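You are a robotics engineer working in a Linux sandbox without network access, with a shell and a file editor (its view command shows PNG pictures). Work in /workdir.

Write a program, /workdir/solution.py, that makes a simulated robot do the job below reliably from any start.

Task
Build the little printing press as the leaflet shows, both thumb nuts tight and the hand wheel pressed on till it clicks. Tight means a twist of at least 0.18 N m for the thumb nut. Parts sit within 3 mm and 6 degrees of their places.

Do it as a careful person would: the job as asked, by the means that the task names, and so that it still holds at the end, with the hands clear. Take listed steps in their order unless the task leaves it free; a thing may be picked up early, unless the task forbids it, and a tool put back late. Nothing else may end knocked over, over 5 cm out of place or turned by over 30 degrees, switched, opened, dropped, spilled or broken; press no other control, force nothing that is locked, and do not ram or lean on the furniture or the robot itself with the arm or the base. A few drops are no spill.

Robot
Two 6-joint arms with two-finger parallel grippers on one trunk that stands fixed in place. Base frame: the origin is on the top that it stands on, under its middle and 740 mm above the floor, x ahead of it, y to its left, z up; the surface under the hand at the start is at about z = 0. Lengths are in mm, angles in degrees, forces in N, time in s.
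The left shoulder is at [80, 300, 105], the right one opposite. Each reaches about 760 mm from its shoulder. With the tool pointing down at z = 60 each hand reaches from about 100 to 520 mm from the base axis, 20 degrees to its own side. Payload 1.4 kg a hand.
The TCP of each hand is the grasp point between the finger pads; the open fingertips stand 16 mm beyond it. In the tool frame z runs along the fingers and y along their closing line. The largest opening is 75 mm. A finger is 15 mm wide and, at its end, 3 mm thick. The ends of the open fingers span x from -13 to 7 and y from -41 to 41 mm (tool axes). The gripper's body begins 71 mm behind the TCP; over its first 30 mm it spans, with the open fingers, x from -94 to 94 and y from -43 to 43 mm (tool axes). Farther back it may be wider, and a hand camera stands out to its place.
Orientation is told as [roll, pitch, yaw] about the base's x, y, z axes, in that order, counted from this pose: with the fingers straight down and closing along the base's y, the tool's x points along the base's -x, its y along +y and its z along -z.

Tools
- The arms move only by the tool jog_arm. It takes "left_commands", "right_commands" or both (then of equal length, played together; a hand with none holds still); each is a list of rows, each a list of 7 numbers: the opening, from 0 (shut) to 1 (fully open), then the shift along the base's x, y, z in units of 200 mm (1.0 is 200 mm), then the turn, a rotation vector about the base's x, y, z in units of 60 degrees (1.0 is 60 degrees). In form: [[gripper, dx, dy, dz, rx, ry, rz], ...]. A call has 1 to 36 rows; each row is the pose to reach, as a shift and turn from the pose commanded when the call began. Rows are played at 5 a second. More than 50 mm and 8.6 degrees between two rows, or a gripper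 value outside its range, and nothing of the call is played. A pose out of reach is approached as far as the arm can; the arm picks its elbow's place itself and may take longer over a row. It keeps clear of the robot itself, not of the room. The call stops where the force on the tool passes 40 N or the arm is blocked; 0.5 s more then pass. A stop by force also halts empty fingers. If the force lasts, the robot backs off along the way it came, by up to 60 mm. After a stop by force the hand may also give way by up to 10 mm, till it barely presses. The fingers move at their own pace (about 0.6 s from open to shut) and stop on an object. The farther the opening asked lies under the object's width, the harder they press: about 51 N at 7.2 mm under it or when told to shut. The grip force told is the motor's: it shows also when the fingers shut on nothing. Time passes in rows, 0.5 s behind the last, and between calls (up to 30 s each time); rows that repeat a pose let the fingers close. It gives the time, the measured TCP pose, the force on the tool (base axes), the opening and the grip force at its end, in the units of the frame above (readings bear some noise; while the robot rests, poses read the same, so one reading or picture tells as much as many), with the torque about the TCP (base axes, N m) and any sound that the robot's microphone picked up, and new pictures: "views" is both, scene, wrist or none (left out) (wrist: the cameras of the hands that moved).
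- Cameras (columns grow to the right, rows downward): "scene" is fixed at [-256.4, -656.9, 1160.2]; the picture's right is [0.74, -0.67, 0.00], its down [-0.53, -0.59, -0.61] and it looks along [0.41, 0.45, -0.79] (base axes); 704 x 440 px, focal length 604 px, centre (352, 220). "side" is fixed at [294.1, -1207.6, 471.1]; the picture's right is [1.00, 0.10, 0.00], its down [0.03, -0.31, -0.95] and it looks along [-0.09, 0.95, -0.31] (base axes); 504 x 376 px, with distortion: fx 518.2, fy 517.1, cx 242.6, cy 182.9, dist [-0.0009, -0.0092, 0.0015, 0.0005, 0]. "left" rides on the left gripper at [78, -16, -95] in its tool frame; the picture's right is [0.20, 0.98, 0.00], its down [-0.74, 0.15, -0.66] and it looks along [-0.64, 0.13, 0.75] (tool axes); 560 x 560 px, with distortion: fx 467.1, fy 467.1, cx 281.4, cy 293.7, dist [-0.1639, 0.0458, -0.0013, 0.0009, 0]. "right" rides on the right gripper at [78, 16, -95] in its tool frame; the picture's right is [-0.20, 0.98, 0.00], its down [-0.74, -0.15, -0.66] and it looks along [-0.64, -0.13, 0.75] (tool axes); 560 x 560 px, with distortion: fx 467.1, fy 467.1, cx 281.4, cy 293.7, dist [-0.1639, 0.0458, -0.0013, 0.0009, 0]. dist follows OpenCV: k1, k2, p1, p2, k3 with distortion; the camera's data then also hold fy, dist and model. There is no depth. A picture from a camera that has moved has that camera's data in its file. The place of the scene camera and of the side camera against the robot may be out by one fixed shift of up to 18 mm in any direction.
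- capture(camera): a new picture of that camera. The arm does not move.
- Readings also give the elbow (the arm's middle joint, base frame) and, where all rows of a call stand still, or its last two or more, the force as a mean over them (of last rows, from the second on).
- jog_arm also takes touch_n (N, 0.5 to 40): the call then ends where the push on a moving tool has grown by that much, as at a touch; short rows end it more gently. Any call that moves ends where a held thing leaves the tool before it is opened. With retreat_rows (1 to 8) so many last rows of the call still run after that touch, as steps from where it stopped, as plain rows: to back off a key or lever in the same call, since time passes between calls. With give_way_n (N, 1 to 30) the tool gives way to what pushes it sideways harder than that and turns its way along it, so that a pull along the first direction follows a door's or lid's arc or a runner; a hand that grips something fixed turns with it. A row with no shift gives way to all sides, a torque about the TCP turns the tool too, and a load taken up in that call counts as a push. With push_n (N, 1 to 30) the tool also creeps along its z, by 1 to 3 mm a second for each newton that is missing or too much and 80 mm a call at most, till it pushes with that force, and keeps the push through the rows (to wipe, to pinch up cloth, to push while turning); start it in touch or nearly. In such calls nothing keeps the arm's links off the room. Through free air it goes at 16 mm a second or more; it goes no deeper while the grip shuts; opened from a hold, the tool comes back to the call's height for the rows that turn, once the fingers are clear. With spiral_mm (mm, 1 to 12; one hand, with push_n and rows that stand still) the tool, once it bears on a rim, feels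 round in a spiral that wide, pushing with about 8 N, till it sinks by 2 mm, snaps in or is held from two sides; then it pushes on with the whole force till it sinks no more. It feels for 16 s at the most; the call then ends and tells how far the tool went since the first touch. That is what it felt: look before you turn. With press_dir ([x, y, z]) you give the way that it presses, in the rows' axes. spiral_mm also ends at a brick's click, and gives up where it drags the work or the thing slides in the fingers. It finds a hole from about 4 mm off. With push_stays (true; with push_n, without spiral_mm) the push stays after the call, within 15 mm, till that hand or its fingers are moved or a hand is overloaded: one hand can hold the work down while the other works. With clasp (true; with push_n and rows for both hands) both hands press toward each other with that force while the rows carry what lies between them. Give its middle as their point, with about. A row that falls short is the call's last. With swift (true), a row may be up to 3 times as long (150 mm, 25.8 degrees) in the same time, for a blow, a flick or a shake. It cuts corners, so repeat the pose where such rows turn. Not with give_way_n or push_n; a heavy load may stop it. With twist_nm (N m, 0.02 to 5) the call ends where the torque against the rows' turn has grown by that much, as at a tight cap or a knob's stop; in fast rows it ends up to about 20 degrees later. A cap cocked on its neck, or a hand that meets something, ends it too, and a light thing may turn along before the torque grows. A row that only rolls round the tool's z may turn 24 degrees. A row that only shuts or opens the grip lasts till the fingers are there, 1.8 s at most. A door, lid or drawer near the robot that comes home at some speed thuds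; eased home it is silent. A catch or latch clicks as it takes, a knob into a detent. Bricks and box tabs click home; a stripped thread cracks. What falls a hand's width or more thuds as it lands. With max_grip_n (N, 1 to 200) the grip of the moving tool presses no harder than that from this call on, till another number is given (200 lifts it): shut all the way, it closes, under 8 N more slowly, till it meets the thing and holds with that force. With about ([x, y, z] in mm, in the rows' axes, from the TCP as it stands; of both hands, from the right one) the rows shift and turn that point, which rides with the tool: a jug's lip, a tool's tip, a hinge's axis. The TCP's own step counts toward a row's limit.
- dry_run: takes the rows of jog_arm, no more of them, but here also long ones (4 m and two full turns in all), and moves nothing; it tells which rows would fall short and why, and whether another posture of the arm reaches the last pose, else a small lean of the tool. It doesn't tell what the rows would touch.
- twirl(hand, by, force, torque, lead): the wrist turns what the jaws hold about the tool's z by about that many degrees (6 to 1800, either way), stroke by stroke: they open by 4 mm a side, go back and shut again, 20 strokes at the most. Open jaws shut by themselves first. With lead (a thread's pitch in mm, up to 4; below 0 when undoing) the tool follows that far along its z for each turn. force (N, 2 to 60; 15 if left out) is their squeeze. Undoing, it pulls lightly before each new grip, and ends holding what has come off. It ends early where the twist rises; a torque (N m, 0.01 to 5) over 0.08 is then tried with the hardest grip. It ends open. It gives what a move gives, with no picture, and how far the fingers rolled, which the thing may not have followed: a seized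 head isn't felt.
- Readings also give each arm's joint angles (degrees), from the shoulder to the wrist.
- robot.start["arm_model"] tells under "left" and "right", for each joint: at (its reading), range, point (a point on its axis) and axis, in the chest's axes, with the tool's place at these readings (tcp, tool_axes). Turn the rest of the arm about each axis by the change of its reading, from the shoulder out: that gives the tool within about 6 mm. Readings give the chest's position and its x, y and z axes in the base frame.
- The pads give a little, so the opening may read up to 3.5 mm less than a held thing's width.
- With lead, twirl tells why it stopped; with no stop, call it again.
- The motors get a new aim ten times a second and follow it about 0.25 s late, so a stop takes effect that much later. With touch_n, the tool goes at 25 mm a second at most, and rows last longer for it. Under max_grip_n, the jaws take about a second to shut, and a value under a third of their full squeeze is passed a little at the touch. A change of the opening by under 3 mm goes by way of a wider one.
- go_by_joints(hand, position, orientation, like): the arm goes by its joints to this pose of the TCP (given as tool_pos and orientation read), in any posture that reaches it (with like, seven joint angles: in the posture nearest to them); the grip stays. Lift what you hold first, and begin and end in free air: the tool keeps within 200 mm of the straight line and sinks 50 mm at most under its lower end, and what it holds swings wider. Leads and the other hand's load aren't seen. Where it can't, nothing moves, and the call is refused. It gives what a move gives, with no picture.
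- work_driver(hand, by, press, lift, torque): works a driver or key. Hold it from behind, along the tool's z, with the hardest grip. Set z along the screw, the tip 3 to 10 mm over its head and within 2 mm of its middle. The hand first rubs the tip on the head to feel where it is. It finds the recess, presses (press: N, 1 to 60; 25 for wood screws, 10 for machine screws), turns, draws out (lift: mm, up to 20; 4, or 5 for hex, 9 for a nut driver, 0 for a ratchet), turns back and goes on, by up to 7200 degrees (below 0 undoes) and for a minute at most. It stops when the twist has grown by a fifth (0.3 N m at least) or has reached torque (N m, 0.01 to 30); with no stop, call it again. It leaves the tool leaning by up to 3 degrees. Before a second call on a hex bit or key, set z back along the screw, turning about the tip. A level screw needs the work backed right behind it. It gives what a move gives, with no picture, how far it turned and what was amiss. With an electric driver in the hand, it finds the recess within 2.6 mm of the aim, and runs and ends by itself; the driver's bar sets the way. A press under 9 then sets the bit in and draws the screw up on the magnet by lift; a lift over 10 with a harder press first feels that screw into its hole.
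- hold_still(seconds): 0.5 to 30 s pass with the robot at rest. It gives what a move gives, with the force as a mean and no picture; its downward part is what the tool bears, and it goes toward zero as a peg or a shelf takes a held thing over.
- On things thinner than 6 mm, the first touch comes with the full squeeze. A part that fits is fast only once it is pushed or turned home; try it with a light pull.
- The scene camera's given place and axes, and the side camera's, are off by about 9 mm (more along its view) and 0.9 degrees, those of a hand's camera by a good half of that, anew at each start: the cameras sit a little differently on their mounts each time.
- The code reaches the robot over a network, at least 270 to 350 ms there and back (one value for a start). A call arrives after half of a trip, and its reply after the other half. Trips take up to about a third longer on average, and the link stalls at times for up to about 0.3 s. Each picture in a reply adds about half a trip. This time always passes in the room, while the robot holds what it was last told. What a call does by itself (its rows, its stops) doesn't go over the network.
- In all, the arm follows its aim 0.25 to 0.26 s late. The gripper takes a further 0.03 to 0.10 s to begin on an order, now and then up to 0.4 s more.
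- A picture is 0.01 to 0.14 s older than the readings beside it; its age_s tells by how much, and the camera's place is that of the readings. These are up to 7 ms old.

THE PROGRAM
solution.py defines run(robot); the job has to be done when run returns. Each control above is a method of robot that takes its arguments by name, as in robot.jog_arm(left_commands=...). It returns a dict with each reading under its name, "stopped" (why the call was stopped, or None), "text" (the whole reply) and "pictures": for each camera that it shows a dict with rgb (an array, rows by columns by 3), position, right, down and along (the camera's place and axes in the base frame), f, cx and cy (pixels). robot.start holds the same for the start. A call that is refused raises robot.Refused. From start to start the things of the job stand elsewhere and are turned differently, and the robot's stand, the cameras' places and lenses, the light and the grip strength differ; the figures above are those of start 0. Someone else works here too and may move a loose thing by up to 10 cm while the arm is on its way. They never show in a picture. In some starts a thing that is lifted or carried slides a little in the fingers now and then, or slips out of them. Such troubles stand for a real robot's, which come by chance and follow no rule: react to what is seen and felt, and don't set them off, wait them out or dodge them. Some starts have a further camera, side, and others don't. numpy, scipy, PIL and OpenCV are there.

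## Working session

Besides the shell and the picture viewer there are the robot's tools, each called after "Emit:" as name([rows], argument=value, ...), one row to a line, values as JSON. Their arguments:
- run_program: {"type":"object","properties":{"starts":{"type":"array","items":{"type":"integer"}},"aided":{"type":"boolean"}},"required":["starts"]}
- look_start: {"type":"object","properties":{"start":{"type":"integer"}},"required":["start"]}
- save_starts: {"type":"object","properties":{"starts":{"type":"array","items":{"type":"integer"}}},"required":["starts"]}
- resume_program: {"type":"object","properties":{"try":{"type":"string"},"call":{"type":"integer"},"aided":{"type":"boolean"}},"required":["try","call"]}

Start 0 reads:
t: 0.0
left_tool_pos: [396.4, 296.6, 108.4]
left_orientation: [-0.3, 1.6, 0.1]
left_contact_force: [1.4, -0.5, -0.1]
left_moment: [-0.01, -0.03, 0.0]
left_opening: 75.0
left_grasp_force: 0.0
left_joint angles: [0.4, 25.8, 0.0, 76.9, 78.9, 89.7, 0.4]
left_elbow: [193.7, 301.6, 344.2]
right_tool_pos: [398.2, -296.6, 117.1]
right_orientation: [0.2, 1.9, 0.0]
right_contact_force: [0.4, 0.1, -0.7]
right_moment: [0.03, -0.04, 0.0]
right_opening: 74.9
right_grasp_force: 0.0
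right_joint angles: [0.4, 26.7, 0.0, 73.7, 81.5, 89.8, 0.4]
right_elbow: [196.1, -298.0, 342.2]
chest position: [-0.1, -0.0, 105.0]
chest axes: [[1.0, 0.0, 0.0], [0.0, 1.0, 0.0], [0.0, 0.0, 1.0]]
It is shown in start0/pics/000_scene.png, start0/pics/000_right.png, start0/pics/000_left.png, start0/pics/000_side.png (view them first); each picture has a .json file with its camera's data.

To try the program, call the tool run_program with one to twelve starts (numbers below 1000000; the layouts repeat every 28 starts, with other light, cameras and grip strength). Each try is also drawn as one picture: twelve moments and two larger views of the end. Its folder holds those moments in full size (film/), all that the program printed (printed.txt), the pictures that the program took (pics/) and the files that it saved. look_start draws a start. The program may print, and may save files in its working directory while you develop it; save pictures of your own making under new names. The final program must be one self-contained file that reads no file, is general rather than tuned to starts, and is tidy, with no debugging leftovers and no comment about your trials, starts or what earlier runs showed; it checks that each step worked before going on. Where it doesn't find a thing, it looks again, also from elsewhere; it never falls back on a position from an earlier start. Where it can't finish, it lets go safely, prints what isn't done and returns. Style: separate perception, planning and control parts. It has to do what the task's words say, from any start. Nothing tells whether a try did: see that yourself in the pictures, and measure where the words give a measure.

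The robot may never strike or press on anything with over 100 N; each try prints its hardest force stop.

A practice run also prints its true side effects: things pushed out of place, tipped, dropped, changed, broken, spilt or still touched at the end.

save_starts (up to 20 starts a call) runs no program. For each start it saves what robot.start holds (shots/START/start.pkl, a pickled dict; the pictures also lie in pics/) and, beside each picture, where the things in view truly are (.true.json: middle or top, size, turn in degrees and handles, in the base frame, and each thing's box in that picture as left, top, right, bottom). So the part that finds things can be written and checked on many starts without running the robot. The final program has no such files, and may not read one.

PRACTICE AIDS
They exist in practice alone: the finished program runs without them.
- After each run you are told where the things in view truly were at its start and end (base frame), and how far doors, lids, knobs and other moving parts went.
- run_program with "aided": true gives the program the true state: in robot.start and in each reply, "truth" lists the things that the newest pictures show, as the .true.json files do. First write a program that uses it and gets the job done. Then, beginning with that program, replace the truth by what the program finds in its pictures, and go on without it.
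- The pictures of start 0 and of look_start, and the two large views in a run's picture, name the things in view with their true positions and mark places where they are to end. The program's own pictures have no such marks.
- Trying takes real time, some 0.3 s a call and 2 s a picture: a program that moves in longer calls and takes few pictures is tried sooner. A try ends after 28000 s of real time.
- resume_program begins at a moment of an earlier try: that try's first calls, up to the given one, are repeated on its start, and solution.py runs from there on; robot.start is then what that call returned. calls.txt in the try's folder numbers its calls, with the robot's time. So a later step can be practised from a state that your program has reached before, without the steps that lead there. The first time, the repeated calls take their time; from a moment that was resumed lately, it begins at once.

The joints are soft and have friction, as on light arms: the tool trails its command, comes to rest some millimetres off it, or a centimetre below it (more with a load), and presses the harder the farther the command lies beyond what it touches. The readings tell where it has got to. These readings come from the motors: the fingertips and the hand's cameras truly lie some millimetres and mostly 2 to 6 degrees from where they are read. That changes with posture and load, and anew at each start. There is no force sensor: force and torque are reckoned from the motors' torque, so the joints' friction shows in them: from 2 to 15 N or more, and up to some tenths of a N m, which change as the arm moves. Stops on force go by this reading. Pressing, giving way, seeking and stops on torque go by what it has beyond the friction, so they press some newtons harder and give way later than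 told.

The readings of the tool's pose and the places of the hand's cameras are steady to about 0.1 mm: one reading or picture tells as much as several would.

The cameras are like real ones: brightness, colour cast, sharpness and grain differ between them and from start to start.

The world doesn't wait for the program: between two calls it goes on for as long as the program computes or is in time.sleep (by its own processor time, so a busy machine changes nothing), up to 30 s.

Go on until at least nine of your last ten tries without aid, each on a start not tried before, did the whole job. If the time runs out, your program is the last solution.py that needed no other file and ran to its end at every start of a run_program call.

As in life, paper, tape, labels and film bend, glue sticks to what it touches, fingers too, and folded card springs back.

```bash
cd /workdir; ls -laR . | head -60; nproc; free -g; python3 -c "import cv2, scipy, numpy; print(cv2.__version__, scipy.__version__, numpy.__version__)"; pip list 2>/dev/null
```

```text
.:
total 16
drwxr-xr-x  4 agent agent 4096 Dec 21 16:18 .
drwxr-xr-x 22 root  root  4096 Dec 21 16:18 ..
drwxr-xr-x  2 agent agent 4096 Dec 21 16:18 pics
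drwxr-xr-x  3 agent agent 4096 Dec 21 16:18 start0

./pics:
total 8
drwxr-xr-x 2 agent agent 4096 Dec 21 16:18 .
drwxr-xr-x 4 agent agent 4096 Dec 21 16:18 ..

./start0:
total 12
drwxr-xr-x 3 agent agent 4096 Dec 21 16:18 .
drwxr-xr-x 4 agent agent 4096 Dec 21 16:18 ..
drwxr-xr-x 2 agent agent 4096 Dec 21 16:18 pics

./start0/pics:
total 1352
drwxr-xr-x 2 agent agent   4096 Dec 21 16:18 .
drwxr-xr-x 3 agent agent   4096 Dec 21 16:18 ..
-rw-r--r-- 1 agent agent    274 Jan  1  1970 000_left.json
-rw-r--r-- 1 agent agent 310265 Jan  1  1970 000_left.png
-rw-r--r-- 1 agent agent    276 Jan  1  1970 000_right.json
-rw-r--r-- 1 agent agent 315828 Jan  1  1970 000_right.png
-rw-r--r-- 1 agent agent    196 Jan  1  1970 000_scene.json
-rw-r--r-- 1 agent agent 464975 Jan  1  1970 000_scene.png
-rw-r--r-- 1 agent agent    275 Jan  1  1970 000_side.json
-rw-r--r-- 1 agent agent 258986 Jan  1  1970 000_side.png
2
               total        used        free      shared  buff/cache   available
Mem:               3           0           3           0           0           3
Swap:              0           0           0
4.12.0 1.16.1 2.3.5
```

View /workdir/start0/pics/000_scene.png

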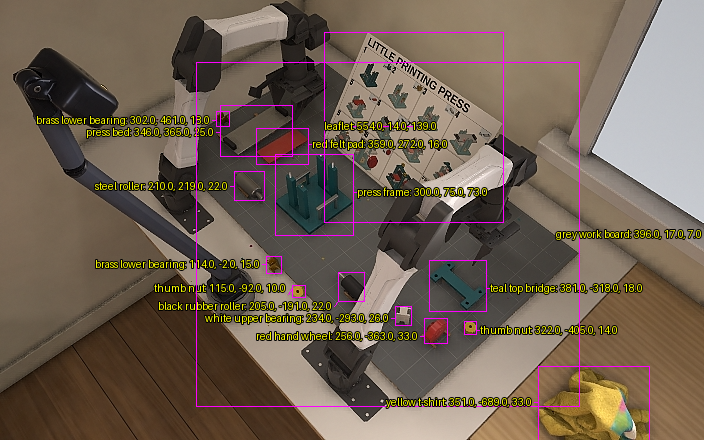

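View /workdir/start0/pics/000_right.png

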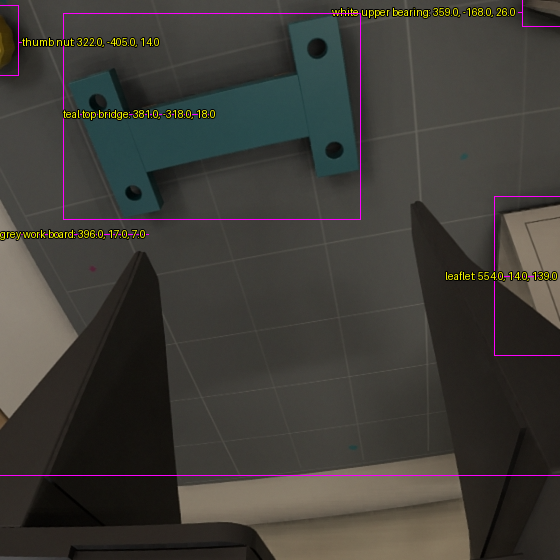

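View /workdir/start0/pics/000_left.png

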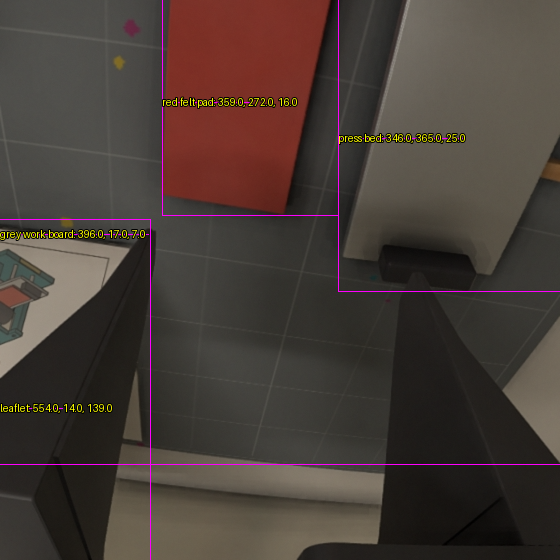

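View /workdir/start0/pics/000_side.png

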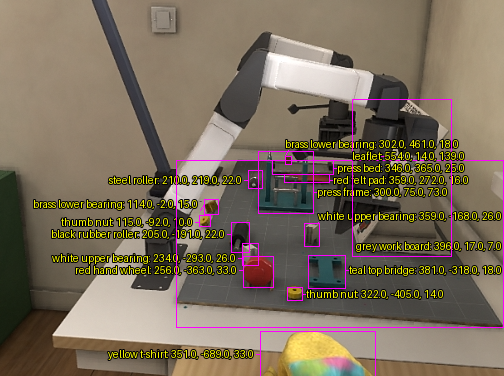

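Emit:
save_starts(starts=[0,1,2,3,4,5,6,7,8,9,10,11,12,13])

```text
shots/0: start.pkl, pics/000_scene.true.json, pics/000_right.true.json, pics/000_left.true.json, pics/000_side.true.json
shots/1: start.pkl, pics/000_scene.true.json, pics/000_right.true.json, pics/000_left.true.json, pics/000_side.true.json
shots/2: start.pkl, pics/000_scene.true.json, pics/000_right.true.json, pics/000_left.true.json, pics/000_side.true.json
shots/3: start.pkl, pics/000_scene.true.json, pics/000_right.true.json, pics/000_left.true.json, pics/000_side.true.json
shots/4: start.pkl, pics/000_scene.true.json, pics/000_right.true.json, pics/000_left.true.json, pics/000_side.true.json
shots/5: start.pkl, pics/000_scene.true.json, pics/000_right.true.json, pics/000_left.true.json, pics/000_side.true.json
shots/6: start.pkl, pics/000_scene.true.json, pics/000_right.true.json, pics/000_left.true.json, pics/000_side.true.json
shots/7: start.pkl, pics/000_scene.true.json, pics/000_right.true.json, pics/000_left.true.json, pics/000_side.true.json
shots/8: start.pkl, pics/000_scene.true.json, pics/000_right.true.json, pics/000_left.true.json, pics/000_side.true.json
shots/9: start.pkl, pics/000_scene.true.json, pics/000_right.true.json, pics/000_left.true.json, pics/000_side.true.json
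shots/10: start.pkl, pics/000_scene.true.json, pics/000_right.true.json, pics/000_left.true.json, pics/000_side.true.json
shots/11: start.pkl, pics/000_scene.true.json, pics/000_right.true.json, pics/000_left.true.json, pics/000_side.true.json
shots/12: start.pkl, pics/000_scene.true.json, pics/000_right.true.json, pics/000_left.true.json, pics/000_side.true.json
shots/13: start.pkl, pics/000_scene.true.json, pics/000_right.true.json, pics/000_left.true.json, pics/000_side.true.json
```

```bash
cd /workdir; cat start0/pics/*.json; ls -R shots | head -40
```

```text
{"position": [322.5, 280.5, 206.0], "right": [-0.2031, 0.9792, 0.0005], "down": [0.7566, 0.1566, 0.6348], "along": [0.6215, 0.1292, -0.7727], "f": 467.1, "cx": 281.4, "cy": 293.7, "fy": 467.1, "dist": [-0.1639, 0.0458, -0.0013, 0.0009, 0], "model": "radial", "age_s": 0.095}{"position": [322.9, -280.3, 215.1], "right": [0.2031, 0.9792, -0.0037], "down": [0.7604, -0.1554, 0.6306], "along": [0.6169, -0.131, -0.7761], "f": 467.1, "cx": 281.4, "cy": 293.7, "fy": 467.1, "dist": [-0.1639, 0.0458, -0.0013, 0.0009, 0], "model": "radial", "age_s": 0.089}{"position": [-256.4, -656.9, 1160.2], "right": [0.7432, -0.669, 0.0], "down": [-0.5299, -0.5886, -0.6105], "along": [0.4085, 0.4538, -0.792], "f": 604.4, "cx": 352.0, "cy": 220.0, "age_s": 0.118}{"position": [294.1, -1207.6, 471.1], "right": [0.9954, 0.0959, 0.0], "down": [0.0295, -0.3059, -0.9516], "along": [-0.0913, 0.9472, -0.3073], "f": 518.2, "cx": 242.6, "cy": 182.9, "fy": 517.1, "dist": [-0.0009, -0.0092, 0.0015, 0.0005, 0], "model": "radial", "age_s": 0.108}shots:
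0
1
10
11
12
13
2
3
4
5
6
7
8
9

shots/0:
pics
start.pkl

shots/0/pics:
000_left.json
000_left.png
000_left.true.json
000_right.json
000_right.png
000_right.true.json
000_scene.json
000_scene.png
000_scene.true.json
000_side.json
000_side.png
000_side.true.json

shots/1:
pics
start.pkl

shots/1/pics:
000_left.json
```

Emit:
save_starts(starts=[14,15,16,17,18,19,20,21,22,23,24,25,26,27])

```text
shots/14: start.pkl, pics/000_scene.true.json, pics/000_right.true.json, pics/000_left.true.json, pics/000_side.true.json
shots/15: start.pkl, pics/000_scene.true.json, pics/000_right.true.json, pics/000_left.true.json, pics/000_side.true.json
shots/16: start.pkl, pics/000_scene.true.json, pics/000_right.true.json, pics/000_left.true.json, pics/000_side.true.json
shots/17: start.pkl, pics/000_scene.true.json, pics/000_right.true.json, pics/000_left.true.json, pics/000_side.true.json
shots/18: start.pkl, pics/000_scene.true.json, pics/000_right.true.json, pics/000_left.true.json, pics/000_side.true.json
shots/19: start.pkl, pics/000_scene.true.json, pics/000_right.true.json, pics/000_left.true.json, pics/000_side.true.json
shots/20: start.pkl, pics/000_scene.true.json, pics/000_right.true.json, pics/000_left.true.json, pics/000_side.true.json
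shots/21: start.pkl, pics/000_scene.true.json, pics/000_right.true.json, pics/000_left.true.json, pics/000_side.true.json
shots/22: start.pkl, pics/000_scene.true.json, pics/000_right.true.json, pics/000_left.true.json, pics/000_side.true.json
shots/23: start.pkl, pics/000_scene.true.json, pics/000_right.true.json, pics/000_left.true.json, pics/000_side.true.json
shots/24: start.pkl, pics/000_scene.true.json, pics/000_right.true.json, pics/000_left.true.json, pics/000_side.true.json
shots/25: start.pkl, pics/000_scene.true.json, pics/000_right.true.json, pics/000_left.true.json, pics/000_side.true.json
shots/26: start.pkl, pics/000_scene.true.json, pics/000_right.true.json, pics/000_left.true.json, pics/000_side.true.json
shots/27: start.pkl, pics/000_scene.true.json, pics/000_right.true.json, pics/000_left.true.json, pics/000_side.true.json
```

```bash
cd /workdir; cat shots/0/pics/000_scene.true.json; echo; python3 -c "
import pickle
d=pickle.load(open('shots/0/start.pkl','rb'))
for k,v in d.items():
    if k=='pictures':
        for c,p in v.items():
            print(c,{a:(b if a!='rgb' else b.shape) for a,b in p.items()})
    else: print(k,':',v)
"
```

```text
{"time_s": 0.0, "things": [{"name": "press frame", "centre": [300.0, 75.0, 73.0], "size": [140.0, 130.0, 134.0], "yaw": -180.0, "tilt": 0, "foot_top_z": [6.0, 140.0], "box": [275, 154, 353, 235]}, {"name": "brass lower bearing", "centre": [114.0, -2.0, 15.0], "size": [19.0, 28.0, 23.0], "yaw": -21.0, "tilt": 26, "foot_top_z": [0.0, 29.0], "box": [266, 256, 281, 273]}, {"name": "white upper bearing", "centre": [359.0, -168.0, 26.0], "size": [19.0, 28.0, 40.0], "yaw": 154.0, "tilt": 0, "foot_top_z": [6.0, 46.0]}, {"name": "brass lower bearing", "centre": [302.0, 461.0, 18.0], "size": [19.0, 28.0, 23.0], "yaw":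 3.0, "tilt": 0, "foot_top_z": [6.0, 29.0], "box": [216, 111, 229, 126]}, {"name": "white upper bearing", "centre": [234.0, -293.0, 26.0], "size": [19.0, 28.0, 40.0], "yaw": -142.0, "tilt": 0, "foot_top_z": [6.0, 46.0], "box": [395, 306, 411, 325]}, {"name": "steel roller", "centre": [210.0, 219.0, 22.0], "size": [32.0, 32.0, 116.0], "yaw": 179.0, "tilt": 90, "foot_top_z": [4.0, 40.0], "box": [234, 171, 264, 200]}, {"name": "black rubber roller", "centre": [205.0, -191.0, 22.0], "size": [32.0, 32.0, 136.0], "yaw": 179.0, "tilt": 90, "foot_top_z": [4.0, 40.0], "box": [338, 272, 364, 301]}, {"name": "press bed", "centre": [346.0, 365.0, 25.0], "size": [78.0, 190.0, 22.0], "yaw": 92.0, "tilt": 0, "foot_top_z": [14.0, 36.0], "box": [220, 105, 292, 156]}, {"name": "red felt pad", "centre": [359.0, 272.0, 16.0], "size": [56.0, 130.0, 4.0], "yaw": -91.0, "tilt": 0, "foot_top_z": [14.0, 18.0], "box": [256, 128, 308, 164]}, {"name": "teal top bridge", "centre": [381.0, -318.0, 18.0], "size": [111.0, 64.0, 8.0], "yaw": -91.0, "tilt": 0, "foot_top_z": [14.0, 22.0], "box": [429, 260, 486, 311]}, {"name": "thumb nut", "centre": [115.0, -92.0, 10.0], "size": [26.0, 24.0, 16.0], "yaw": 51.0, "tilt": 42, "foot_top_z": [-6.0, 27.0], "box": [292, 285, 305, 297]}, {"name": "thumb nut", "centre": [322.0, -405.0, 14.0], "size": [26.0, 24.0, 16.0], "yaw": 103.0, "tilt": 0, "foot_top_z": [6.0, 22.0], "box": [464, 321, 476, 334]}, {"name": "red hand wheel", "centre": [256.0, -363.0, 33.0], "size": [55.0, 52.0, 25.0], "yaw": -1.0, "tilt": 90, "foot_top_z": [2.0, 64.0], "box": [424, 318, 447, 343]}, {"name": "grey work board", "centre": [396.0, 17.0, 7.0], "size": [920.0, 540.0, 14.0], "yaw": -91.0, "tilt": 0, "foot_top_z": [0.0, 14.0], "box": [196, 62, 579, 406]}, {"name": "leaflet", "centre": [554.0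, 14.0, 139.0], "size": [420.0, 193.0, 265.0], "yaw": -91.0, "tilt": 0, "foot_top_z": [6.0, 271.0], "box": [324, 32, 503, 222]}, {"name": "yellow t-shirt", "centre": [351.0, -689.0, 33.0], "corners": [[272.0, -735.0, 8.0], [439.0, -754.0, 13.0], [435.0, -619.0, 4.0], [288.0, -610.0, 16.0]], "top_z": 113.0, "box": [538, 366, 649, 440]}]}
stopped : None
text : t: 0.0
left_tool_pos: [396.4, 296.6, 108.4]
left_orientation: [-0.3, 1.6, 0.1]
left_contact_force: [1.4, -0.5, -0.1]
left_moment: [-0.01, -0.03, 0.0]
left_opening: 75.0
left_grasp_force: 0.0
left_joint angles: [0.4, 25.8, 0.0, 76.9, 78.9, 89.7, 0.4]
left_elbow: [193.7, 301.6, 344.2]
right_tool_pos: [398.2, -296.6, 117.1]
right_orientation: [0.2, 1.9, 0.0]
right_contact_force: [0.4, 0.1, -0.7]
right_moment: [0.03, -0.04, 0.0]
right_opening: 74.9
right_grasp_force: 0.0
right_joint angles: [0.4, 26.7, 0.0, 73.7, 81.5, 89.8, 0.4]
right_elbow: [196.1, -298.0, 342.2]
chest position: [-0.1, -0.0, 105.0]
chest axes: [[1.0, 0.0, 0.0], [0.0, 1.0, 0.0], [0.0, 0.0, 1.0]]
t : 0.0
left_tool_pos : [396.4, 296.6, 108.4]
left_orientation : [-0.3, 1.6, 0.1]
left_contact_force : [1.4, -0.5, -0.1]
left_moment : [-0.01, -0.03, 0.0]
left_opening : 75.0
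left_grasp_force : 0.0
left_joint angles : [0.4, 25.8, 0.0, 76.9, 78.9, 89.7, 0.4]
left_elbow : [193.7, 301.6, 344.2]
right_tool_pos : [398.2, -296.6, 117.1]
right_orientation : [0.2, 1.9, 0.0]
right_contact_force : [0.4, 0.1, -0.7]
right_moment : [0.03, -0.04, 0.0]
right_opening : 74.9
right_grasp_force : 0.0
right_joint angles : [0.4, 26.7, 0.0, 73.7, 81.5, 89.8, 0.4]
right_elbow : [196.1, -298.0, 342.2]
chest position : [-0.1, -0.0, 105.0]
chest axes : [[1.0, 0.0, 0.0], [0.0, 1.0, 0.0], [0.0, 0.0, 1.0]]
scene {'position': array([-256.4, -656.9, 1160.2]), 'right': array([ 0.7432, -0.669 ,  0.    ]), 'down': array([-0.5299, -0.5886, -0.6105]), 'along': array([ 0.4085,  0.4538, -0.792 ]), 'f': 604.4, 'cx': 352.0, 'cy': 220.0, 'age_s': 0.118, 'rgb': (440, 704, 3)}
right {'position': array([ 322.9, -280.3,  215.1]), 'right': array([ 0.2031,  0.9792, -0.0037]), 'down': array([ 0.7604, -0.1554,  0.6306]), 'along': array([ 0.6169, -0.131 , -0.7761]), 'f': 467.1, 'cx': 281.4, 'cy': 293.7, 'fy': 467.1, 'dist': array([-0.1639,  0.0458, -0.0013,  0.0009,  0.    ]), 'model': 'radial', 'age_s': 0.089, 'rgb': (560, 560, 3)}
left {'position': array([322.5, 280.5, 206. ]), 'right': array([-2.031e-01,  9.792e-01,  5.000e-04]), 'down': array([0.7566, 0.1566, 0.6348]), 'along': array([ 0.6215,  0.1292, -0.7727]), 'f': 467.1, 'cx': 281.4, 'cy': 293.7, 'fy': 467.1, 'dist': array([-0.1639,  0.0458, -0.0013,  0.0009,  0.    ]), 'model': 'radial', 'age_s': 0.095, 'rgb': (560, 560, 3)}
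side {'position': array([  294.1, -1207.6,   471.1]), 'right': array([0.9954, 0.0959, 0.    ]), 'down': array([ 0.0295, -0.3059, -0.9516]), 'along': array([-0.0913,  0.9472, -0.3073]), 'f': 518.2, 'cx': 242.6, 'cy': 182.9, 'fy': 517.1, 'dist': array([-0.0009, -0.0092,  0.0015,  0.0005,  0.    ]), 'model': 'radial', 'age_s': 0.108, 'rgb': (376, 504, 3)}
arm_model : {'left': {'at': [0.39, 25.8, 0.0, 76.9, 78.9, 89.73, 0.45], 'range': [[-148.0, 173.0], [-88.0, 118.0], [0.0, 0.0], [2.0, 175.0], [-88.0, 88.0], [2.0, 178.0], [-118.0, 118.0]], 'point': [[60.0, 300.0, -40.9], [80.0, 299.8, 0.0], [80.0, 299.8, 0.0], [194.9, 299.1, 237.7], [447.1, 297.3, 242.4], [484.5, 297.1, 167.3], [444.0, 297.2, 133.1]], 'axis': [[0.0, 0.0, -1.0], [0.0069, 1.0, 0.0], [0.0, 0.0, 0.0], [0.0069, 1.0, 0.0], [0.0069, 1.0, 0.0], [0.9996, -0.0069, -0.0279], [0.0279, 0.0045, 0.9996]], 'slides': [False, False, False, False, False, False, False], 'tcp': [396.4, 296.6, 3.4], 'tool_axes': [[-0.9996, -0.001, 0.0279], [-0.0011, 1.0, -0.0045], [-0.0279, -0.0045, -0.9996]]}, 'right': {'at': [0.43, 26.66, 0.0, 73.73, 81.53, 89.76, 0.41], 'range': [[-148.0, 173.0], [-88.0, 118.0], [0.0, 0.0], [2.0, 175.0], [-88.0, 88.0], [2.0, 178.0], [-118.0, 118.0]], 'point': [[60.0, -300.0, -40.9], [80.0, -299.8, 0.0], [80.0, -299.8, 0.0], [198.5, -298.9, 236.0], [450.3, -297.1, 250.7], [487.3, -296.8, 175.5], [446.6, -297.0, 141.5]], 'axis': [[0.0, 0.0, 1.0], [-0.0075, 1.0, 0.0], [0.0, 0.0, 0.0], [-0.0075, 1.0, 0.0], [-0.0075, 1.0, 0.0], [-0.9994, -0.0075, 0.0338], [-0.0338, 0.004, -0.9994]], 'slides': [False, False, False, False, False, False, False], 'tcp': [398.2, -296.5, 12.1], 'tool_axes': [[-0.9994, -0.0004, 0.0338], [-0.0002, 1.0, 0.004], [-0.0338, 0.004, -0.9994]]}}
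```

```bash
cd /workdir; mkdir -p tmp; python3 -c "
from PIL import Image
import os
ims=[Image.open(f'shots/{i}/pics/000_scene.png') for i in range(28)]
for k in range(0,28,6):
    W=Image.new('RGB',(704*2,440*3))
    for j,im in enumerate(ims[k:k+6]):
        W.paste(im,((j%2)*704,(j//2)*440))
    W.save(f'tmp/scenes{k}.png')
im=ims[0].crop((190,20,600,420)).resize((1230,1200),Image.LANCZOS); im.save('tmp/s0.png')
"; for i in $(seq 0 27); do ls shots/$i/pics | grep -c side; done | tr '\n' ' '
```

```text
3 3 3 3 3 3 3 3 3 3 3 3 3 3 3 3 3 3 3 3 3 3 3 3 3 3 3 3 
```

View /workdir/tmp/s0.png

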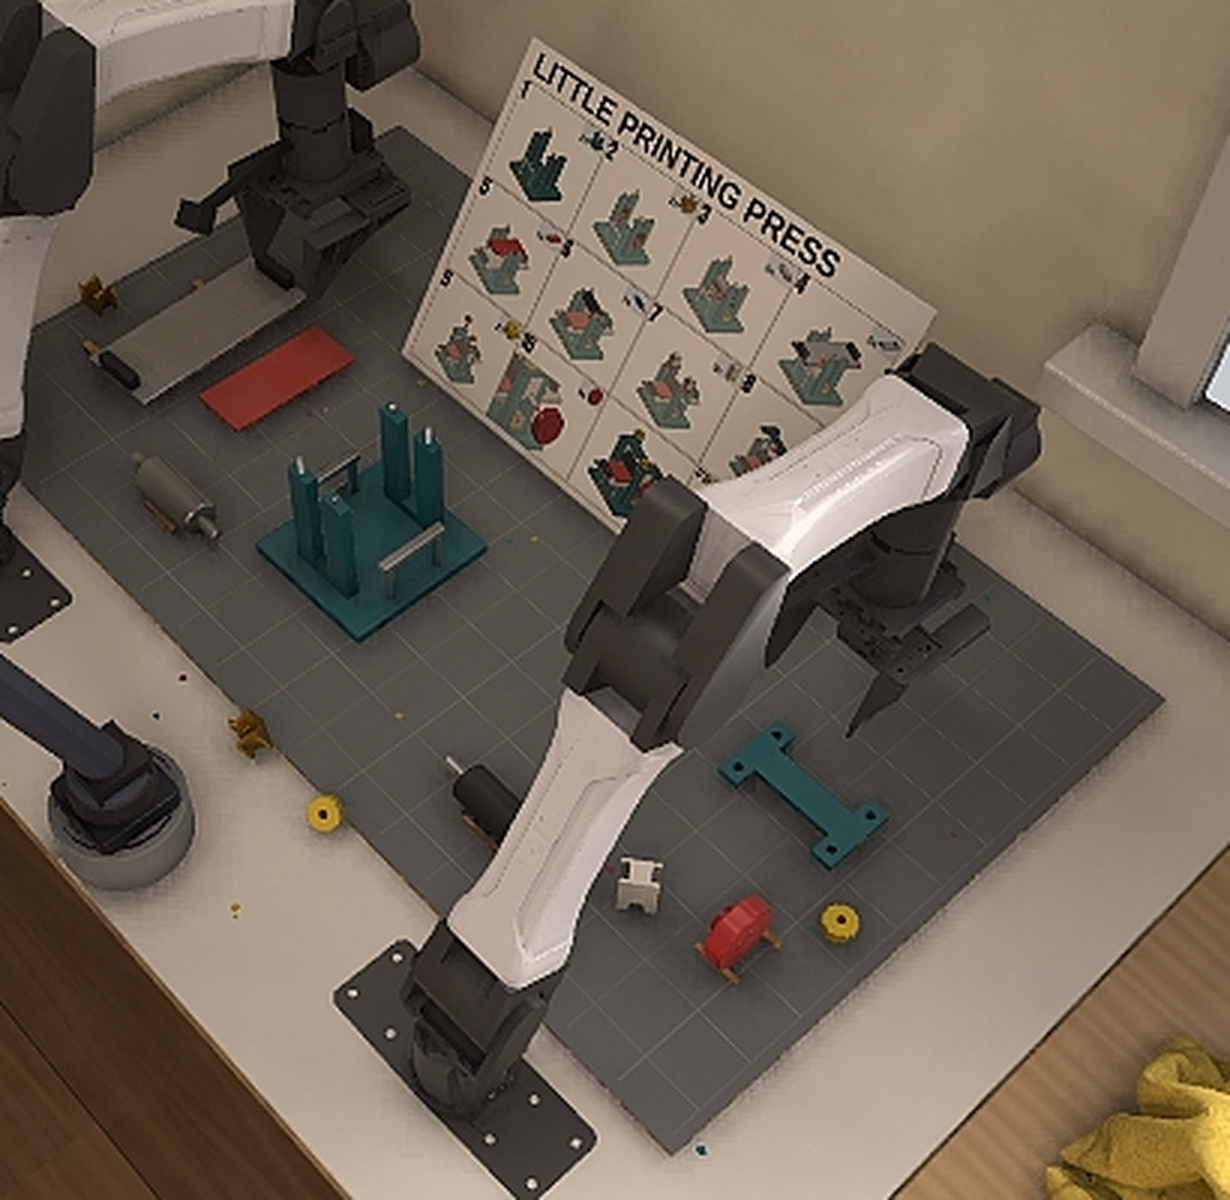

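View /workdir/tmp/scenes0.png

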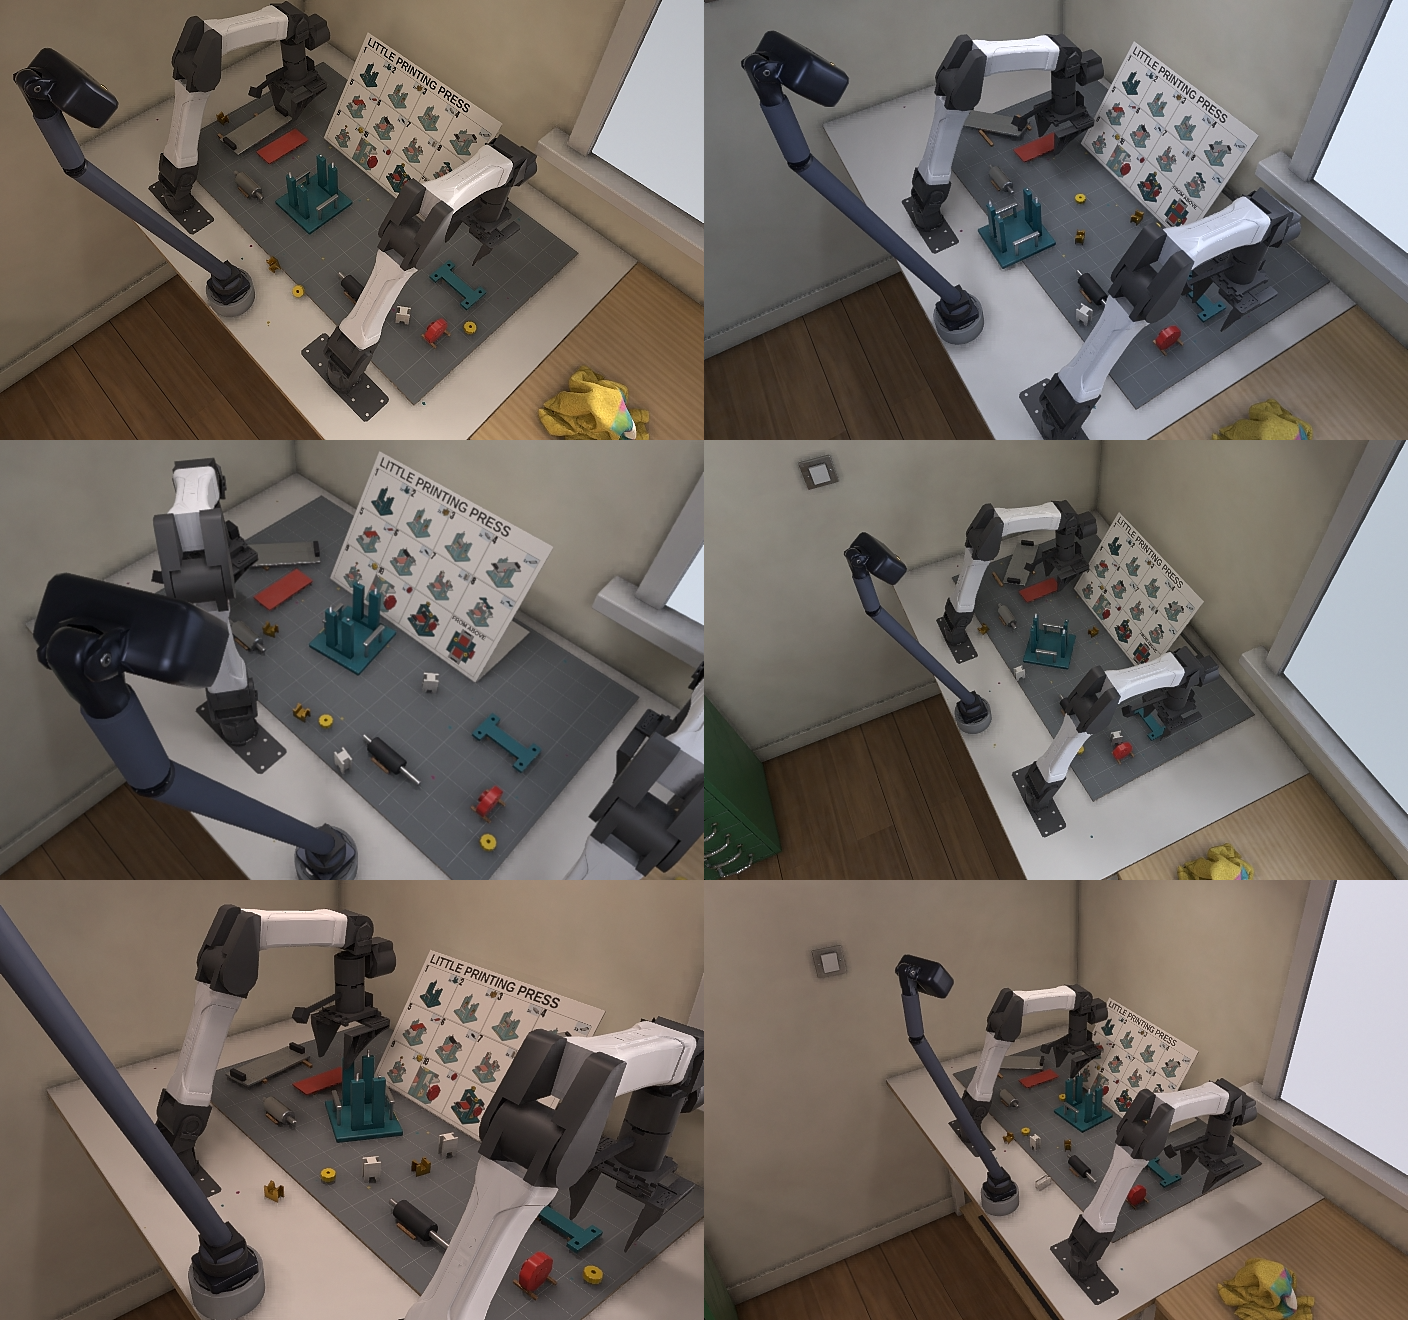

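```bash
cd /workdir; cat > tmp/tab.py <<'E'
import json,glob,pickle,collections
T={}
for i in range(28):
    th={}
    lst=[]
    for c in ['scene','side','left','right']:
        try: d=json.load(open(f'shots/{i}/pics/000_{c}.true.json'))
        except: continue
        for t in d['things']:
            k=(t['name'],tuple(t.get('centre',[0])))
            if k not in th: th[k]=t
    T[i]=list(th.values())
names=sorted({t['name'] for v in T.values() for t in v})
for n in names:
    print('==',n)
    for i in range(28):
        print(i,' | '.join(f"{[int(x) for x in t['centre']]} y{t.get('yaw')} t{t.get('tilt')}" + (f" sz{[int(x) for x in t['size']]}" if i<2 and 'size' in t else '') for t in T[i] if t['name']==n)) if n not in('yellow t-shirt',) else None
pickle.dump(T,open('tmp/T.pkl','wb'))
E
python3 tmp/tab.py
```

```text
== black rubber roller
0 [205, -191, 22] y179.0 t90 sz[32, 32, 136]
1 [277, -94, 22] y-179.0 t90 sz[32, 32, 136]
2 [207, 49, 22] y180.0 t90
3 [253, -116, 22] y-177.0 t90
4 [286, -79, 22] y180.0 t90
5 [245, -23, 22] y-179.0 t90
6 [205, -78, 22] y-180.0 t90
7 [285, -112, 22] y180.0 t90
8 [285, -62, 22] y180.0 t90
9 [218, 78, 22] y2.0 t90
10 [256, -151, 22] y-177.0 t90
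11 [291, -37, 22] y180.0 t90
12 [284, -68, 22] y180.0 t90
13 [268, -36, 22] y-179.0 t90
14 [253, -67, 22] y178.0 t90
15 [272, -12, 22] y180.0 t90
16 [238, -18, 22] y178.0 t90
17 [237, -44, 22] y176.0 t90
18 [264, -150, 22] y178.0 t90
19 [235, -12, 22] y180.0 t90
20 [234, -124, 22] y179.0 t90
21 [270, -40, 22] y-176.0 t90
22 [252, -84, 22] y-177.0 t90
23 [285, -62, 22] y180.0 t90
24 [266, -41, 22] y-178.0 t90
25 [231, -97, 22] y179.0 t90
26 [285, -12, 22] y180.0 t90
27 [250, -30, 22] y177.0 t90
== brass lower bearing
0 [114, -2, 15] y-21.0 t26 sz[19, 28, 23] | [302, 461, 18] y3.0 t0 sz[19, 28, 23]
1 [334, 54, 18] y138.0 t0 sz[19, 28, 23] | [483, 34, 18] y-68.0 t0 sz[19, 28, 23]
2 [257, 440, 18] y21.0 t0 | [162, 237, 18] y-170.0 t0
3 [145, 283, 16] y102.0 t21 | [448, 120, 18] y101.0 t0
4 [391, 29, 18] y-103.0 t0 | [156, 134, 12] y18.0 t0
5 [271, 86, 18] y-30.0 t0 | [144, 217, 14] y111.0 t13
6 [192, 466, 18] y1.0 t0 | [225, 242, 18] y109.0 t0
7 [496, 245, 18] y-23.0 t0 | [406, 295, 18] y138.0 t0
8 [245, 217, 18] y-42.0 t0 | [444, 0, 18] y-51.0 t0
9 [233, 329, 18] y101.0 t0 | [304, 372, 18] y-35.0 t0
10 [459, 9, 18] y56.0 t0 | [446, 214, 18] y40.0 t0
11 [503, 350, 18] y-113.0 t0 | [368, 369, 18] y-99.0 t0
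12 [423, 455, 18] y23.0 t0 | [239, 318, 18] y-152.0 t0
13 [187, 368, 18] y-26.0 t0 | [374, 120, 18] y-127.0 t0
14 [375, 582, 18] y-79.0 t0 | [518, 394, 18] y176.0 t0
15 [205, 389, 18] y-97.0 t0 | [222, 288, 18] y-71.0 t0
16 [196, 368, 18] y161.0 t0 | [200, 460, 18] y48.0 t0
17 [455, 260, 18] y53.0 t0 | [424, 105, 18] y-28.0 t0
18 [219, 51, 18] y82.0 t0 | [469, 70, 18] y156.0 t0
19 [210, 155, 18] y164.0 t0 | [160, 433, 18] y80.0 t0
20 [321, 285, 18] y-115.0 t0 | [182, 250, 18] y126.0 t0
21 [475, 81, 18] y-175.0 t0 | [453, 304, 18] y149.0 t0
22 [215, 16, 18] y109.0 t0 | [202, 131, 18] y107.0 t0
23 [411, 258, 18] y153.0 t0 | [266, 261, 18] y74.0 t0
24 [284, 55, 18] y80.0 t0 | [197, 217, 18] y104.0 t0
25 [393, 217, 18] y105.0 t0 | [291, 402, 18] y76.0 t0
26 [444, 303, 18] y-63.0 t0 | [210, 304, 18] y-84.0 t0
27 [336, 16, 18] y55.0 t0
== grey work board
0 [396, 17, 7] y-91.0 t0 sz[920, 540, 14]
1 [459, 121, 7] y-89.0 t0 sz[920, 540, 14]
2 [396, 258, 7] y-90.0 t0
3 [430, 104, 7] y-87.0 t0
4 [476, 131, 7] y-90.0 t0
5 [431, 189, 7] y-89.0 t0
6 [392, 133, 7] y-90.0 t0
7 [473, 98, 7] y-90.0 t0
8 [473, 148, 7] y-90.0 t0
9 [404, 293, 7] y-88.0 t0
10 [434, 67, 7] y-87.0 t0
11 [479, 173, 7] y-90.0 t0
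12 [473, 141, 7] y-90.0 t0
13 [453, 177, 7] y-89.0 t0
14 [448, 136, 7] y-92.0 t0
15 [460, 198, 7] y-90.0 t0
16 [435, 184, 7] y-92.0 t0
17 [439, 153, 7] y-94.0 t0
18 [461, 52, 7] y-92.0 t0
19 [423, 198, 7] y-90.0 t0
20 [425, 83, 7] y-91.0 t0
21 [443, 183, 7] y-86.0 t0
22 [429, 135, 7] y-87.0 t0
23 [473, 148, 7] y-90.0 t0
24 [445, 176, 7] y-88.0 t0
25 [422, 110, 7] y-91.0 t0
26 [473, 198, 7] y-90.0 t0
27 [448, 171, 7] y-93.0 t0
== leaflet
0 [554, 14, 139] y-91.0 t0 sz[420, 193, 265]
1 [618, 125, 139] y-89.0 t0 sz[420, 193, 265]
2 
3 [588, 112, 139] y-87.0 t0
4 [634, 130, 139] y-90.0 t0
5 [589, 191, 139] y-89.0 t0
6 [551, 134, 139] y-90.0 t0
7 [632, 98, 139] y-90.0 t0
8 [632, 148, 139] y-90.0 t0
9 [563, 297, 139] y-88.0 t0
10 [593, 75, 139] y-87.0 t0
11 [638, 173, 139] y-90.0 t0
12 [632, 140, 139] y-90.0 t0
13 [611, 179, 139] y-89.0 t0
14 [607, 131, 139] y-92.0 t0
15 
16 [594, 177, 139] y-92.0 t0
17 [598, 142, 139] y-94.0 t0
18 [619, 46, 139] y-92.0 t0
19 [582, 198, 139] y-90.0 t0
20 [584, 80, 139] y-91.0 t0
21 [601, 194, 139] y-86.0 t0
22 [588, 143, 139] y-87.0 t0
23 [632, 148, 139] y-90.0 t0
24 [604, 182, 139] y-88.0 t0
25 [580, 108, 139] y-91.0 t0
26 [632, 198, 139] y-90.0 t0
27 [606, 164, 139] y-93.0 t0
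== press bed
0 [346, 365, 25] y92.0 t0 sz[78, 190, 22]
1 [355, 529, 23] y-143.0 t7 sz[78, 190, 22]
2 [430, 610, 22] y-128.0 t3
3 [370, 495, 24] y140.0 t4
4 [377, 519, 25] y-79.0 t0
5 [377, 572, 23] y-130.0 t4
6 [368, 565, 22] y155.0 t6
7 [398, 519, 22] y66.0 t3
8 [319, 541, 24] y62.0 t4
9 [190, 636, 21] y120.0 t4
10 [328, 495, 21] y43.0 t6
11 [479, 498, 24] y88.0 t9
12 [265, 496, 21] y103.0 t4
13 [283, 566, 24] y-50.0 t4
14 [381, 509, 25] y-92.0 t0
15 [458, 610, 23] y13.0 t9
16 [404, 614, 22] y30.0 t6
17 [456, 595, 21] y-143.0 t7
18 [313, 420, 24] y129.0 t4
19 [316, 611, 22] y167.0 t6
20 [323, 493, 23] y36.0 t7
21 [358, 582, 25] y98.0 t0
22 [295, 587, 20] y-29.0 t5
23 [266, 496, 21] y-95.0 t4
24 [295, 614, 21] y-15.0 t6
25 [369, 541, 17] y-24.0 t0
26 [374, 606, 22] y-15.0 t5
27 [405, 615, 20] y-168.0 t5
== press frame
0 [300, 75, 73] y-180.0 t0 sz[140, 130, 134]
1 [211, 137, 73] y179.0 t0 sz[140, 130, 134]
2 [366, 300, 73] y-172.0 t0
3 [300, 125, 73] y142.0 t0
4 [414, 222, 73] y64.0 t0
5 [404, 198, 73] y97.0 t0
6 [165, 122, 73] y110.0 t0
7 [320, 105, 73] y12.0 t0
8 [386, 177, 73] y-56.0 t0
9 [321, 254, 73] y19.0 t0
10 [307, 89, 73] y153.0 t0
11 [294, 201, 73] y58.0 t0
12 [228, 183, 73] y-160.0 t0
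13 [189, 179, 73] y76.0 t0
14 [400, 186, 73] y-62.0 t0
15 [404, 189, 73] y77.0 t0
16 [174, 188, 73] y177.0 t0
17 [329, 161, 73] y-94.0 t0
18 [351, 56, 73] y-92.0 t0
19 [380, 81, 73] y16.0 t0
20 [201, 69, 73] y9.0 t0
21 [224, 163, 73] y-41.0 t0
22 [387, 204, 73] y-77.0 t0
23 [413, 69, 73] y16.0 t0
24 [411, 142, 73] y104.0 t0
25 [361, 9, 73] y166.0 t0
26 [213, 183, 73] y-34.0 t0
27 [359, 134, 73] y91.0 t0
== red felt pad
0 [359, 272, 16] y-91.0 t0 sz[56, 130, 4]
1 [413, 374, 16] y-89.0 t0 sz[56, 130, 4]
2 [358, 513, 16] y-90.0 t0
3 [377, 356, 16] y-87.0 t0
4 [437, 386, 16] y-90.0 t0
5 [388, 443, 16] y-89.0 t0
6 [351, 388, 16] y-90.0 t0
7 [433, 353, 16] y-90.0 t0
8 [433, 403, 16] y-90.0 t0
9 [357, 547, 16] y-88.0 t0
10 [382, 320, 16] y-87.0 t0
11 [439, 428, 16] y-90.0 t0
12 [434, 396, 16] y-90.0 t0
13 [409, 431, 16] y-89.0 t0
14 [417, 392, 16] y-92.0 t0
15 [420, 453, 16] y-90.0 t0
16 [406, 441, 16] y-92.0 t0
17 [417, 410, 16] y-94.0 t0
18 [431, 308, 16] y-92.0 t0
19 [383, 453, 16] y-90.0 t0
20 [390, 338, 16] y-91.0 t0
21 [385, 434, 16] y-86.0 t0
22 [376, 388, 16] y-87.0 t0
23 [433, 403, 16] y-90.0 t0
24 [396, 429, 16] y-88.0 t0
25 [385, 366, 16] y-91.0 t0
26 [433, 453, 16] y-90.0 t0
27 [420, 428, 16] y-93.0 t0
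== red hand wheel
0 [256, -363, 33] y-1.0 t90 sz[55, 52, 25]
1 [335, -264, 33] y1.0 t90 sz[55, 52, 25]
2 [260, -123, 33] y0.0 t90
3 [316, -284, 33] y3.0 t90
4 [340, -250, 33] y0.0 t90
5 [301, -194, 33] y1.0 t90
6 [260, -249, 33] y0.0 t90
7 [339, -283, 33] y0.0 t90
8 [339, -233, 33] y0.0 t90
9 [280, -92, 33] y2.0 t90
10 [318, -320, 33] y3.0 t90
11 [345, -208, 33] y0.0 t90
12 [337, -240, 33] y0.0 t90
13 [324, -207, 33] y1.0 t90
14 [301, -241, 33] y-2.0 t90
15 [326, -184, 33] y0.0 t90
16 [285, -191, 33] y-2.0 t90
17 [279, -218, 33] y-4.0 t90
18 [311, -324, 33] y-2.0 t90
19 [289, -183, 33] y0.0 t90
20 [285, -297, 33] y-1.0 t90
21 [336, -207, 33] y4.0 t90
22 [315, -253, 33] y3.0 t90
23 [339, -233, 33] y0.0 t90
24 [326, -211, 33] y2.0 t90
25 [282, -269, 33] y-1.0 t90
26 [339, -183, 33] y0.0 t90
27 [296, -204, 33] y-3.0 t90
== steel roller
0 [210, 219, 22] y179.0 t90 sz[32, 32, 116]
1 [266, 316, 22] y-179.0 t90 sz[32, 32, 116]
2 [209, 459, 22] y180.0 t90
3 [231, 293, 22] y-177.0 t90
4 [288, 331, 22] y180.0 t90
5 [240, 387, 22] y-179.0 t90
6 [203, 332, 22] y-180.0 t90
7 [285, 298, 22] y-180.0 t90
8 [285, 348, 22] y-180.0 t90
9 [206, 488, 22] y2.0 t90
10 [237, 258, 22] y-177.0 t90
11 [291, 373, 22] y180.0 t90
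12 [285, 342, 22] y180.0 t90
13 [262, 374, 22] y-179.0 t90
14 [267, 342, 22] y178.0 t90
15 [272, 398, 22] y180.0 t90
16 [256, 392, 22] y178.0 t90
17 [265, 365, 22] y176.0 t90
18 [281, 259, 22] y178.0 t90
19 [235, 398, 22] y180.0 t90
20 [240, 286, 22] y179.0 t90
21 [241, 369, 22] y-176.0 t90
22 [231, 325, 22] y-177.0 t90
23 [285, 348, 22] y180.0 t90
24 [250, 368, 22] y-178.0 t90
25 [236, 313, 22] y179.0 t90
26 [285, 398, 22] y-180.0 t90
27 [269, 379, 22] y177.0 t90
== teal top bridge
0 [381, -318, 18] y-91.0 t0 sz[111, 64, 8]
1 [458, -215, 18] y-89.0 t0 sz[111, 64, 8]
2 [384, -77, 18] y-90.0 t0
3 [437, -232, 18] y-87.0 t0
4 [464, -204, 18] y-90.0 t0
5 [424, -146, 18] y-89.0 t0
6 [384, -202, 18] y-90.0 t0
7 [463, -237, 18] y-90.0 t0
8 [463, -187, 18] y-90.0 t0
9 [404, -42, 18] y-88.0 t0
10 [440, -268, 18] y-87.0 t0
11 [469, -162, 18] y-90.0 t0
12 [461, -194, 18] y-90.0 t0
13 [448, -158, 18] y-89.0 t0
14 [427, -198, 18] y-92.0 t0
15 [450, -137, 18] y-90.0 t0
16 [411, -150, 18] y-92.0 t0
17 [406, -180, 18] y-94.0 t0
18 [437, -282, 18] y-92.0 t0
19 [413, -137, 18] y-90.0 t0
20 [410, -252, 18] y-91.0 t0
21 [457, -152, 18] y-86.0 t0
22 [437, -200, 18] y-87.0 t0
23 [463, -187, 18] y-90.0 t0
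24 [449, -159, 18] y-88.0 t0
25 [407, -224, 18] y-91.0 t0
26 [463, -137, 18] y-90.0 t0
27 [422, -163, 18] y-93.0 t0
== thumb nut
0 [115, -92, 10] y51.0 t42 sz[26, 24, 16] | [322, -405, 14] y103.0 t0 sz[26, 24, 16]
1 [401, 157, 14] y-176.0 t0 sz[26, 24, 16] | [500, -13, 14] y94.0 t0 sz[26, 24, 16]
2 [182, 191, 14] y-138.0 t0 | [208, -165, 14] y-155.0 t0
3 [397, -105, 14] y-10.0 t0 | [218, -225, 14] y-134.0 t0
4 [413, -298, 14] y115.0 t0 | [249, 110, 14] y-161.0 t0
5 [200, 211, 14] y-31.0 t0 | [394, 301, 14] y-12.0 t0
6 [263, -73, 14] y-9.0 t0 | [396, 237, 14] y-87.0 t0
7 [454, -347, 14] y153.0 t0 | [359, -201, 14] y-52.0 t0
8 [205, 53, 14] y-128.0 t0 | [386, 23, 14] y142.0 t0
9 [488, -60, 14] y-106.0 t0 | [341, 6, 14] y121.0 t0
10 [361, -54, 14] y-117.0 t0 | [537, -246, 14] y175.0 t0
11 [137, -59, 8] y155.0 t0 | [274, -193, 14] y77.0 t0
12 [542, -145, 14] y-146.0 t0 | [462, 145, 14] y-38.0 t0
13 [320, -97, 14] y12.0 t0 | [326, 216, 14] y-144.0 t0
14 [375, 14, 14] y56.0 t0 | [200, -70, 14] y-90.0 t0
15 [360, -99, 14] y12.0 t0 | [516, -171, 14] y-103.0 t0
16 [363, 178, 14] y75.0 t0 | [276, 236, 14] y-40.0 t0
17 [158, 234, 8] y-119.0 t0 | [188, 133, 14] y77.0 t0
18 [238, 158, 14] y33.0 t0 | [447, -64, 14] y-48.0 t0
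19 [156, 95, 14] y6.0 t0 | [185, -9, 14] y97.0 t0
20 [264, 183, 14] y133.0 t0 | [304, -157, 14] y33.0 t0
21 [219, -33, 14] y-118.0 t0 | [291, -148, 14] y-141.0 t0
22 [518, -198, 14] y72.0 t0 | [199, -125, 14] y-79.0 t0
23 [167, 130, 8] y-62.0 t0 | [341, -123, 14] y129.0 t0
24 [198, 139, 14] y126.0 t0 | [220, -71, 14] y-118.0 t0
25 [419, 164, 14] y-49.0 t0
26 [505, 172, 14] y-81.0 t0 | [171, 2, 8] y99.0 t0
27 [181, 55, 14] y102.0 t0 | [296, -107, 14] y95.0 t0
== white upper bearing
0 [359, -168, 26] y154.0 t0 sz[19, 28, 40] | [234, -293, 26] y-142.0 t0 sz[19, 28, 40]
1 [224, -132, 26] y-158.0 t0 sz[19, 28, 40] | [550, -228, 26] y146.0 t0 sz[19, 28, 40]
2 [142, 105, 26] y-12.0 t0 | [383, 105, 26] y-141.0 t0
3 [174, 71, 26] y89.0 t0 | [322, -244, 26] y-102.0 t0
4 [465, 38, 26] y-109.0 t0 | [310, 67, 26] y-117.0 t0
5 [128, -7, 14] y100.0 t90 | [192, 140, 26] y6.0 t0
6 [276, -311, 26] y94.0 t0 | [399, -68, 26] y154.0 t0
7 [316, -242, 26] y11.0 t0 | [137, 110, 20] y-9.0 t0
8 [217, -37, 26] y21.0 t0 | [165, 228, 20] y-81.0 t0
9 [163, 5, 26] y-96.0 t0 | [176, -260, 20] y-99.0 t0
10 [422, -131, 26] y6.0 t0 | [223, -334, 26] y-5.0 t0
11 [525, -75, 26] y-112.0 t0 | [318, -303, 23] y169.0 t15
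12 [207, 34, 26] y129.0 t0 | [267, 67, 26] y81.0 t0
13 [482, 223, 26] y-168.0 t0 | [197, -41, 26] y75.0 t0
14 [195, 58, 26] y-146.0 t0 | [303, -12, 26] y70.0 t0
15 [447, 34, 26] y146.0 t0 | [273, 305, 26] y-22.0 t0
16 [414, 251, 26] y-170.0 t0 | [195, 26, 26] y-25.0 t0
17 [470, 197, 26] y-10.0 t0 | [461, 154, 26] y110.0 t0
18 [459, 22, 26] y-156.0 t0 | [210, -192, 26] y-49.0 t0
19 [43, 111, 20] y-121.0 t0 | [206, -122, 26] y133.0 t0
20 [291, -69, 26] y21.0 t0 | [432, 55, 26] y72.0 t0
21 [436, 240, 26] y-78.0 t0 | [520, -83, 26] y129.0 t0
22 [263, -310, 26] y-46.0 t0 | [444, 40, 26] y-19.0 t0
23 [210, -155, 26] y-144.0 t0 | [327, 208, 26] y23.0 t0
24 [225, 97, 26] y-98.0 t0 | [339, 20, 26] y109.0 t0
25 [161, 200, 26] y-118.0 t0 | [487, -222, 26] y44.0 t0
26 [356, 83, 26] y58.0 t0 | [470, -232, 26] y-89.0 t0
27 [314, -256, 26] y56.0 t0 | [513, -83, 26] y-125.0 t0
== yellow t-shirt
```

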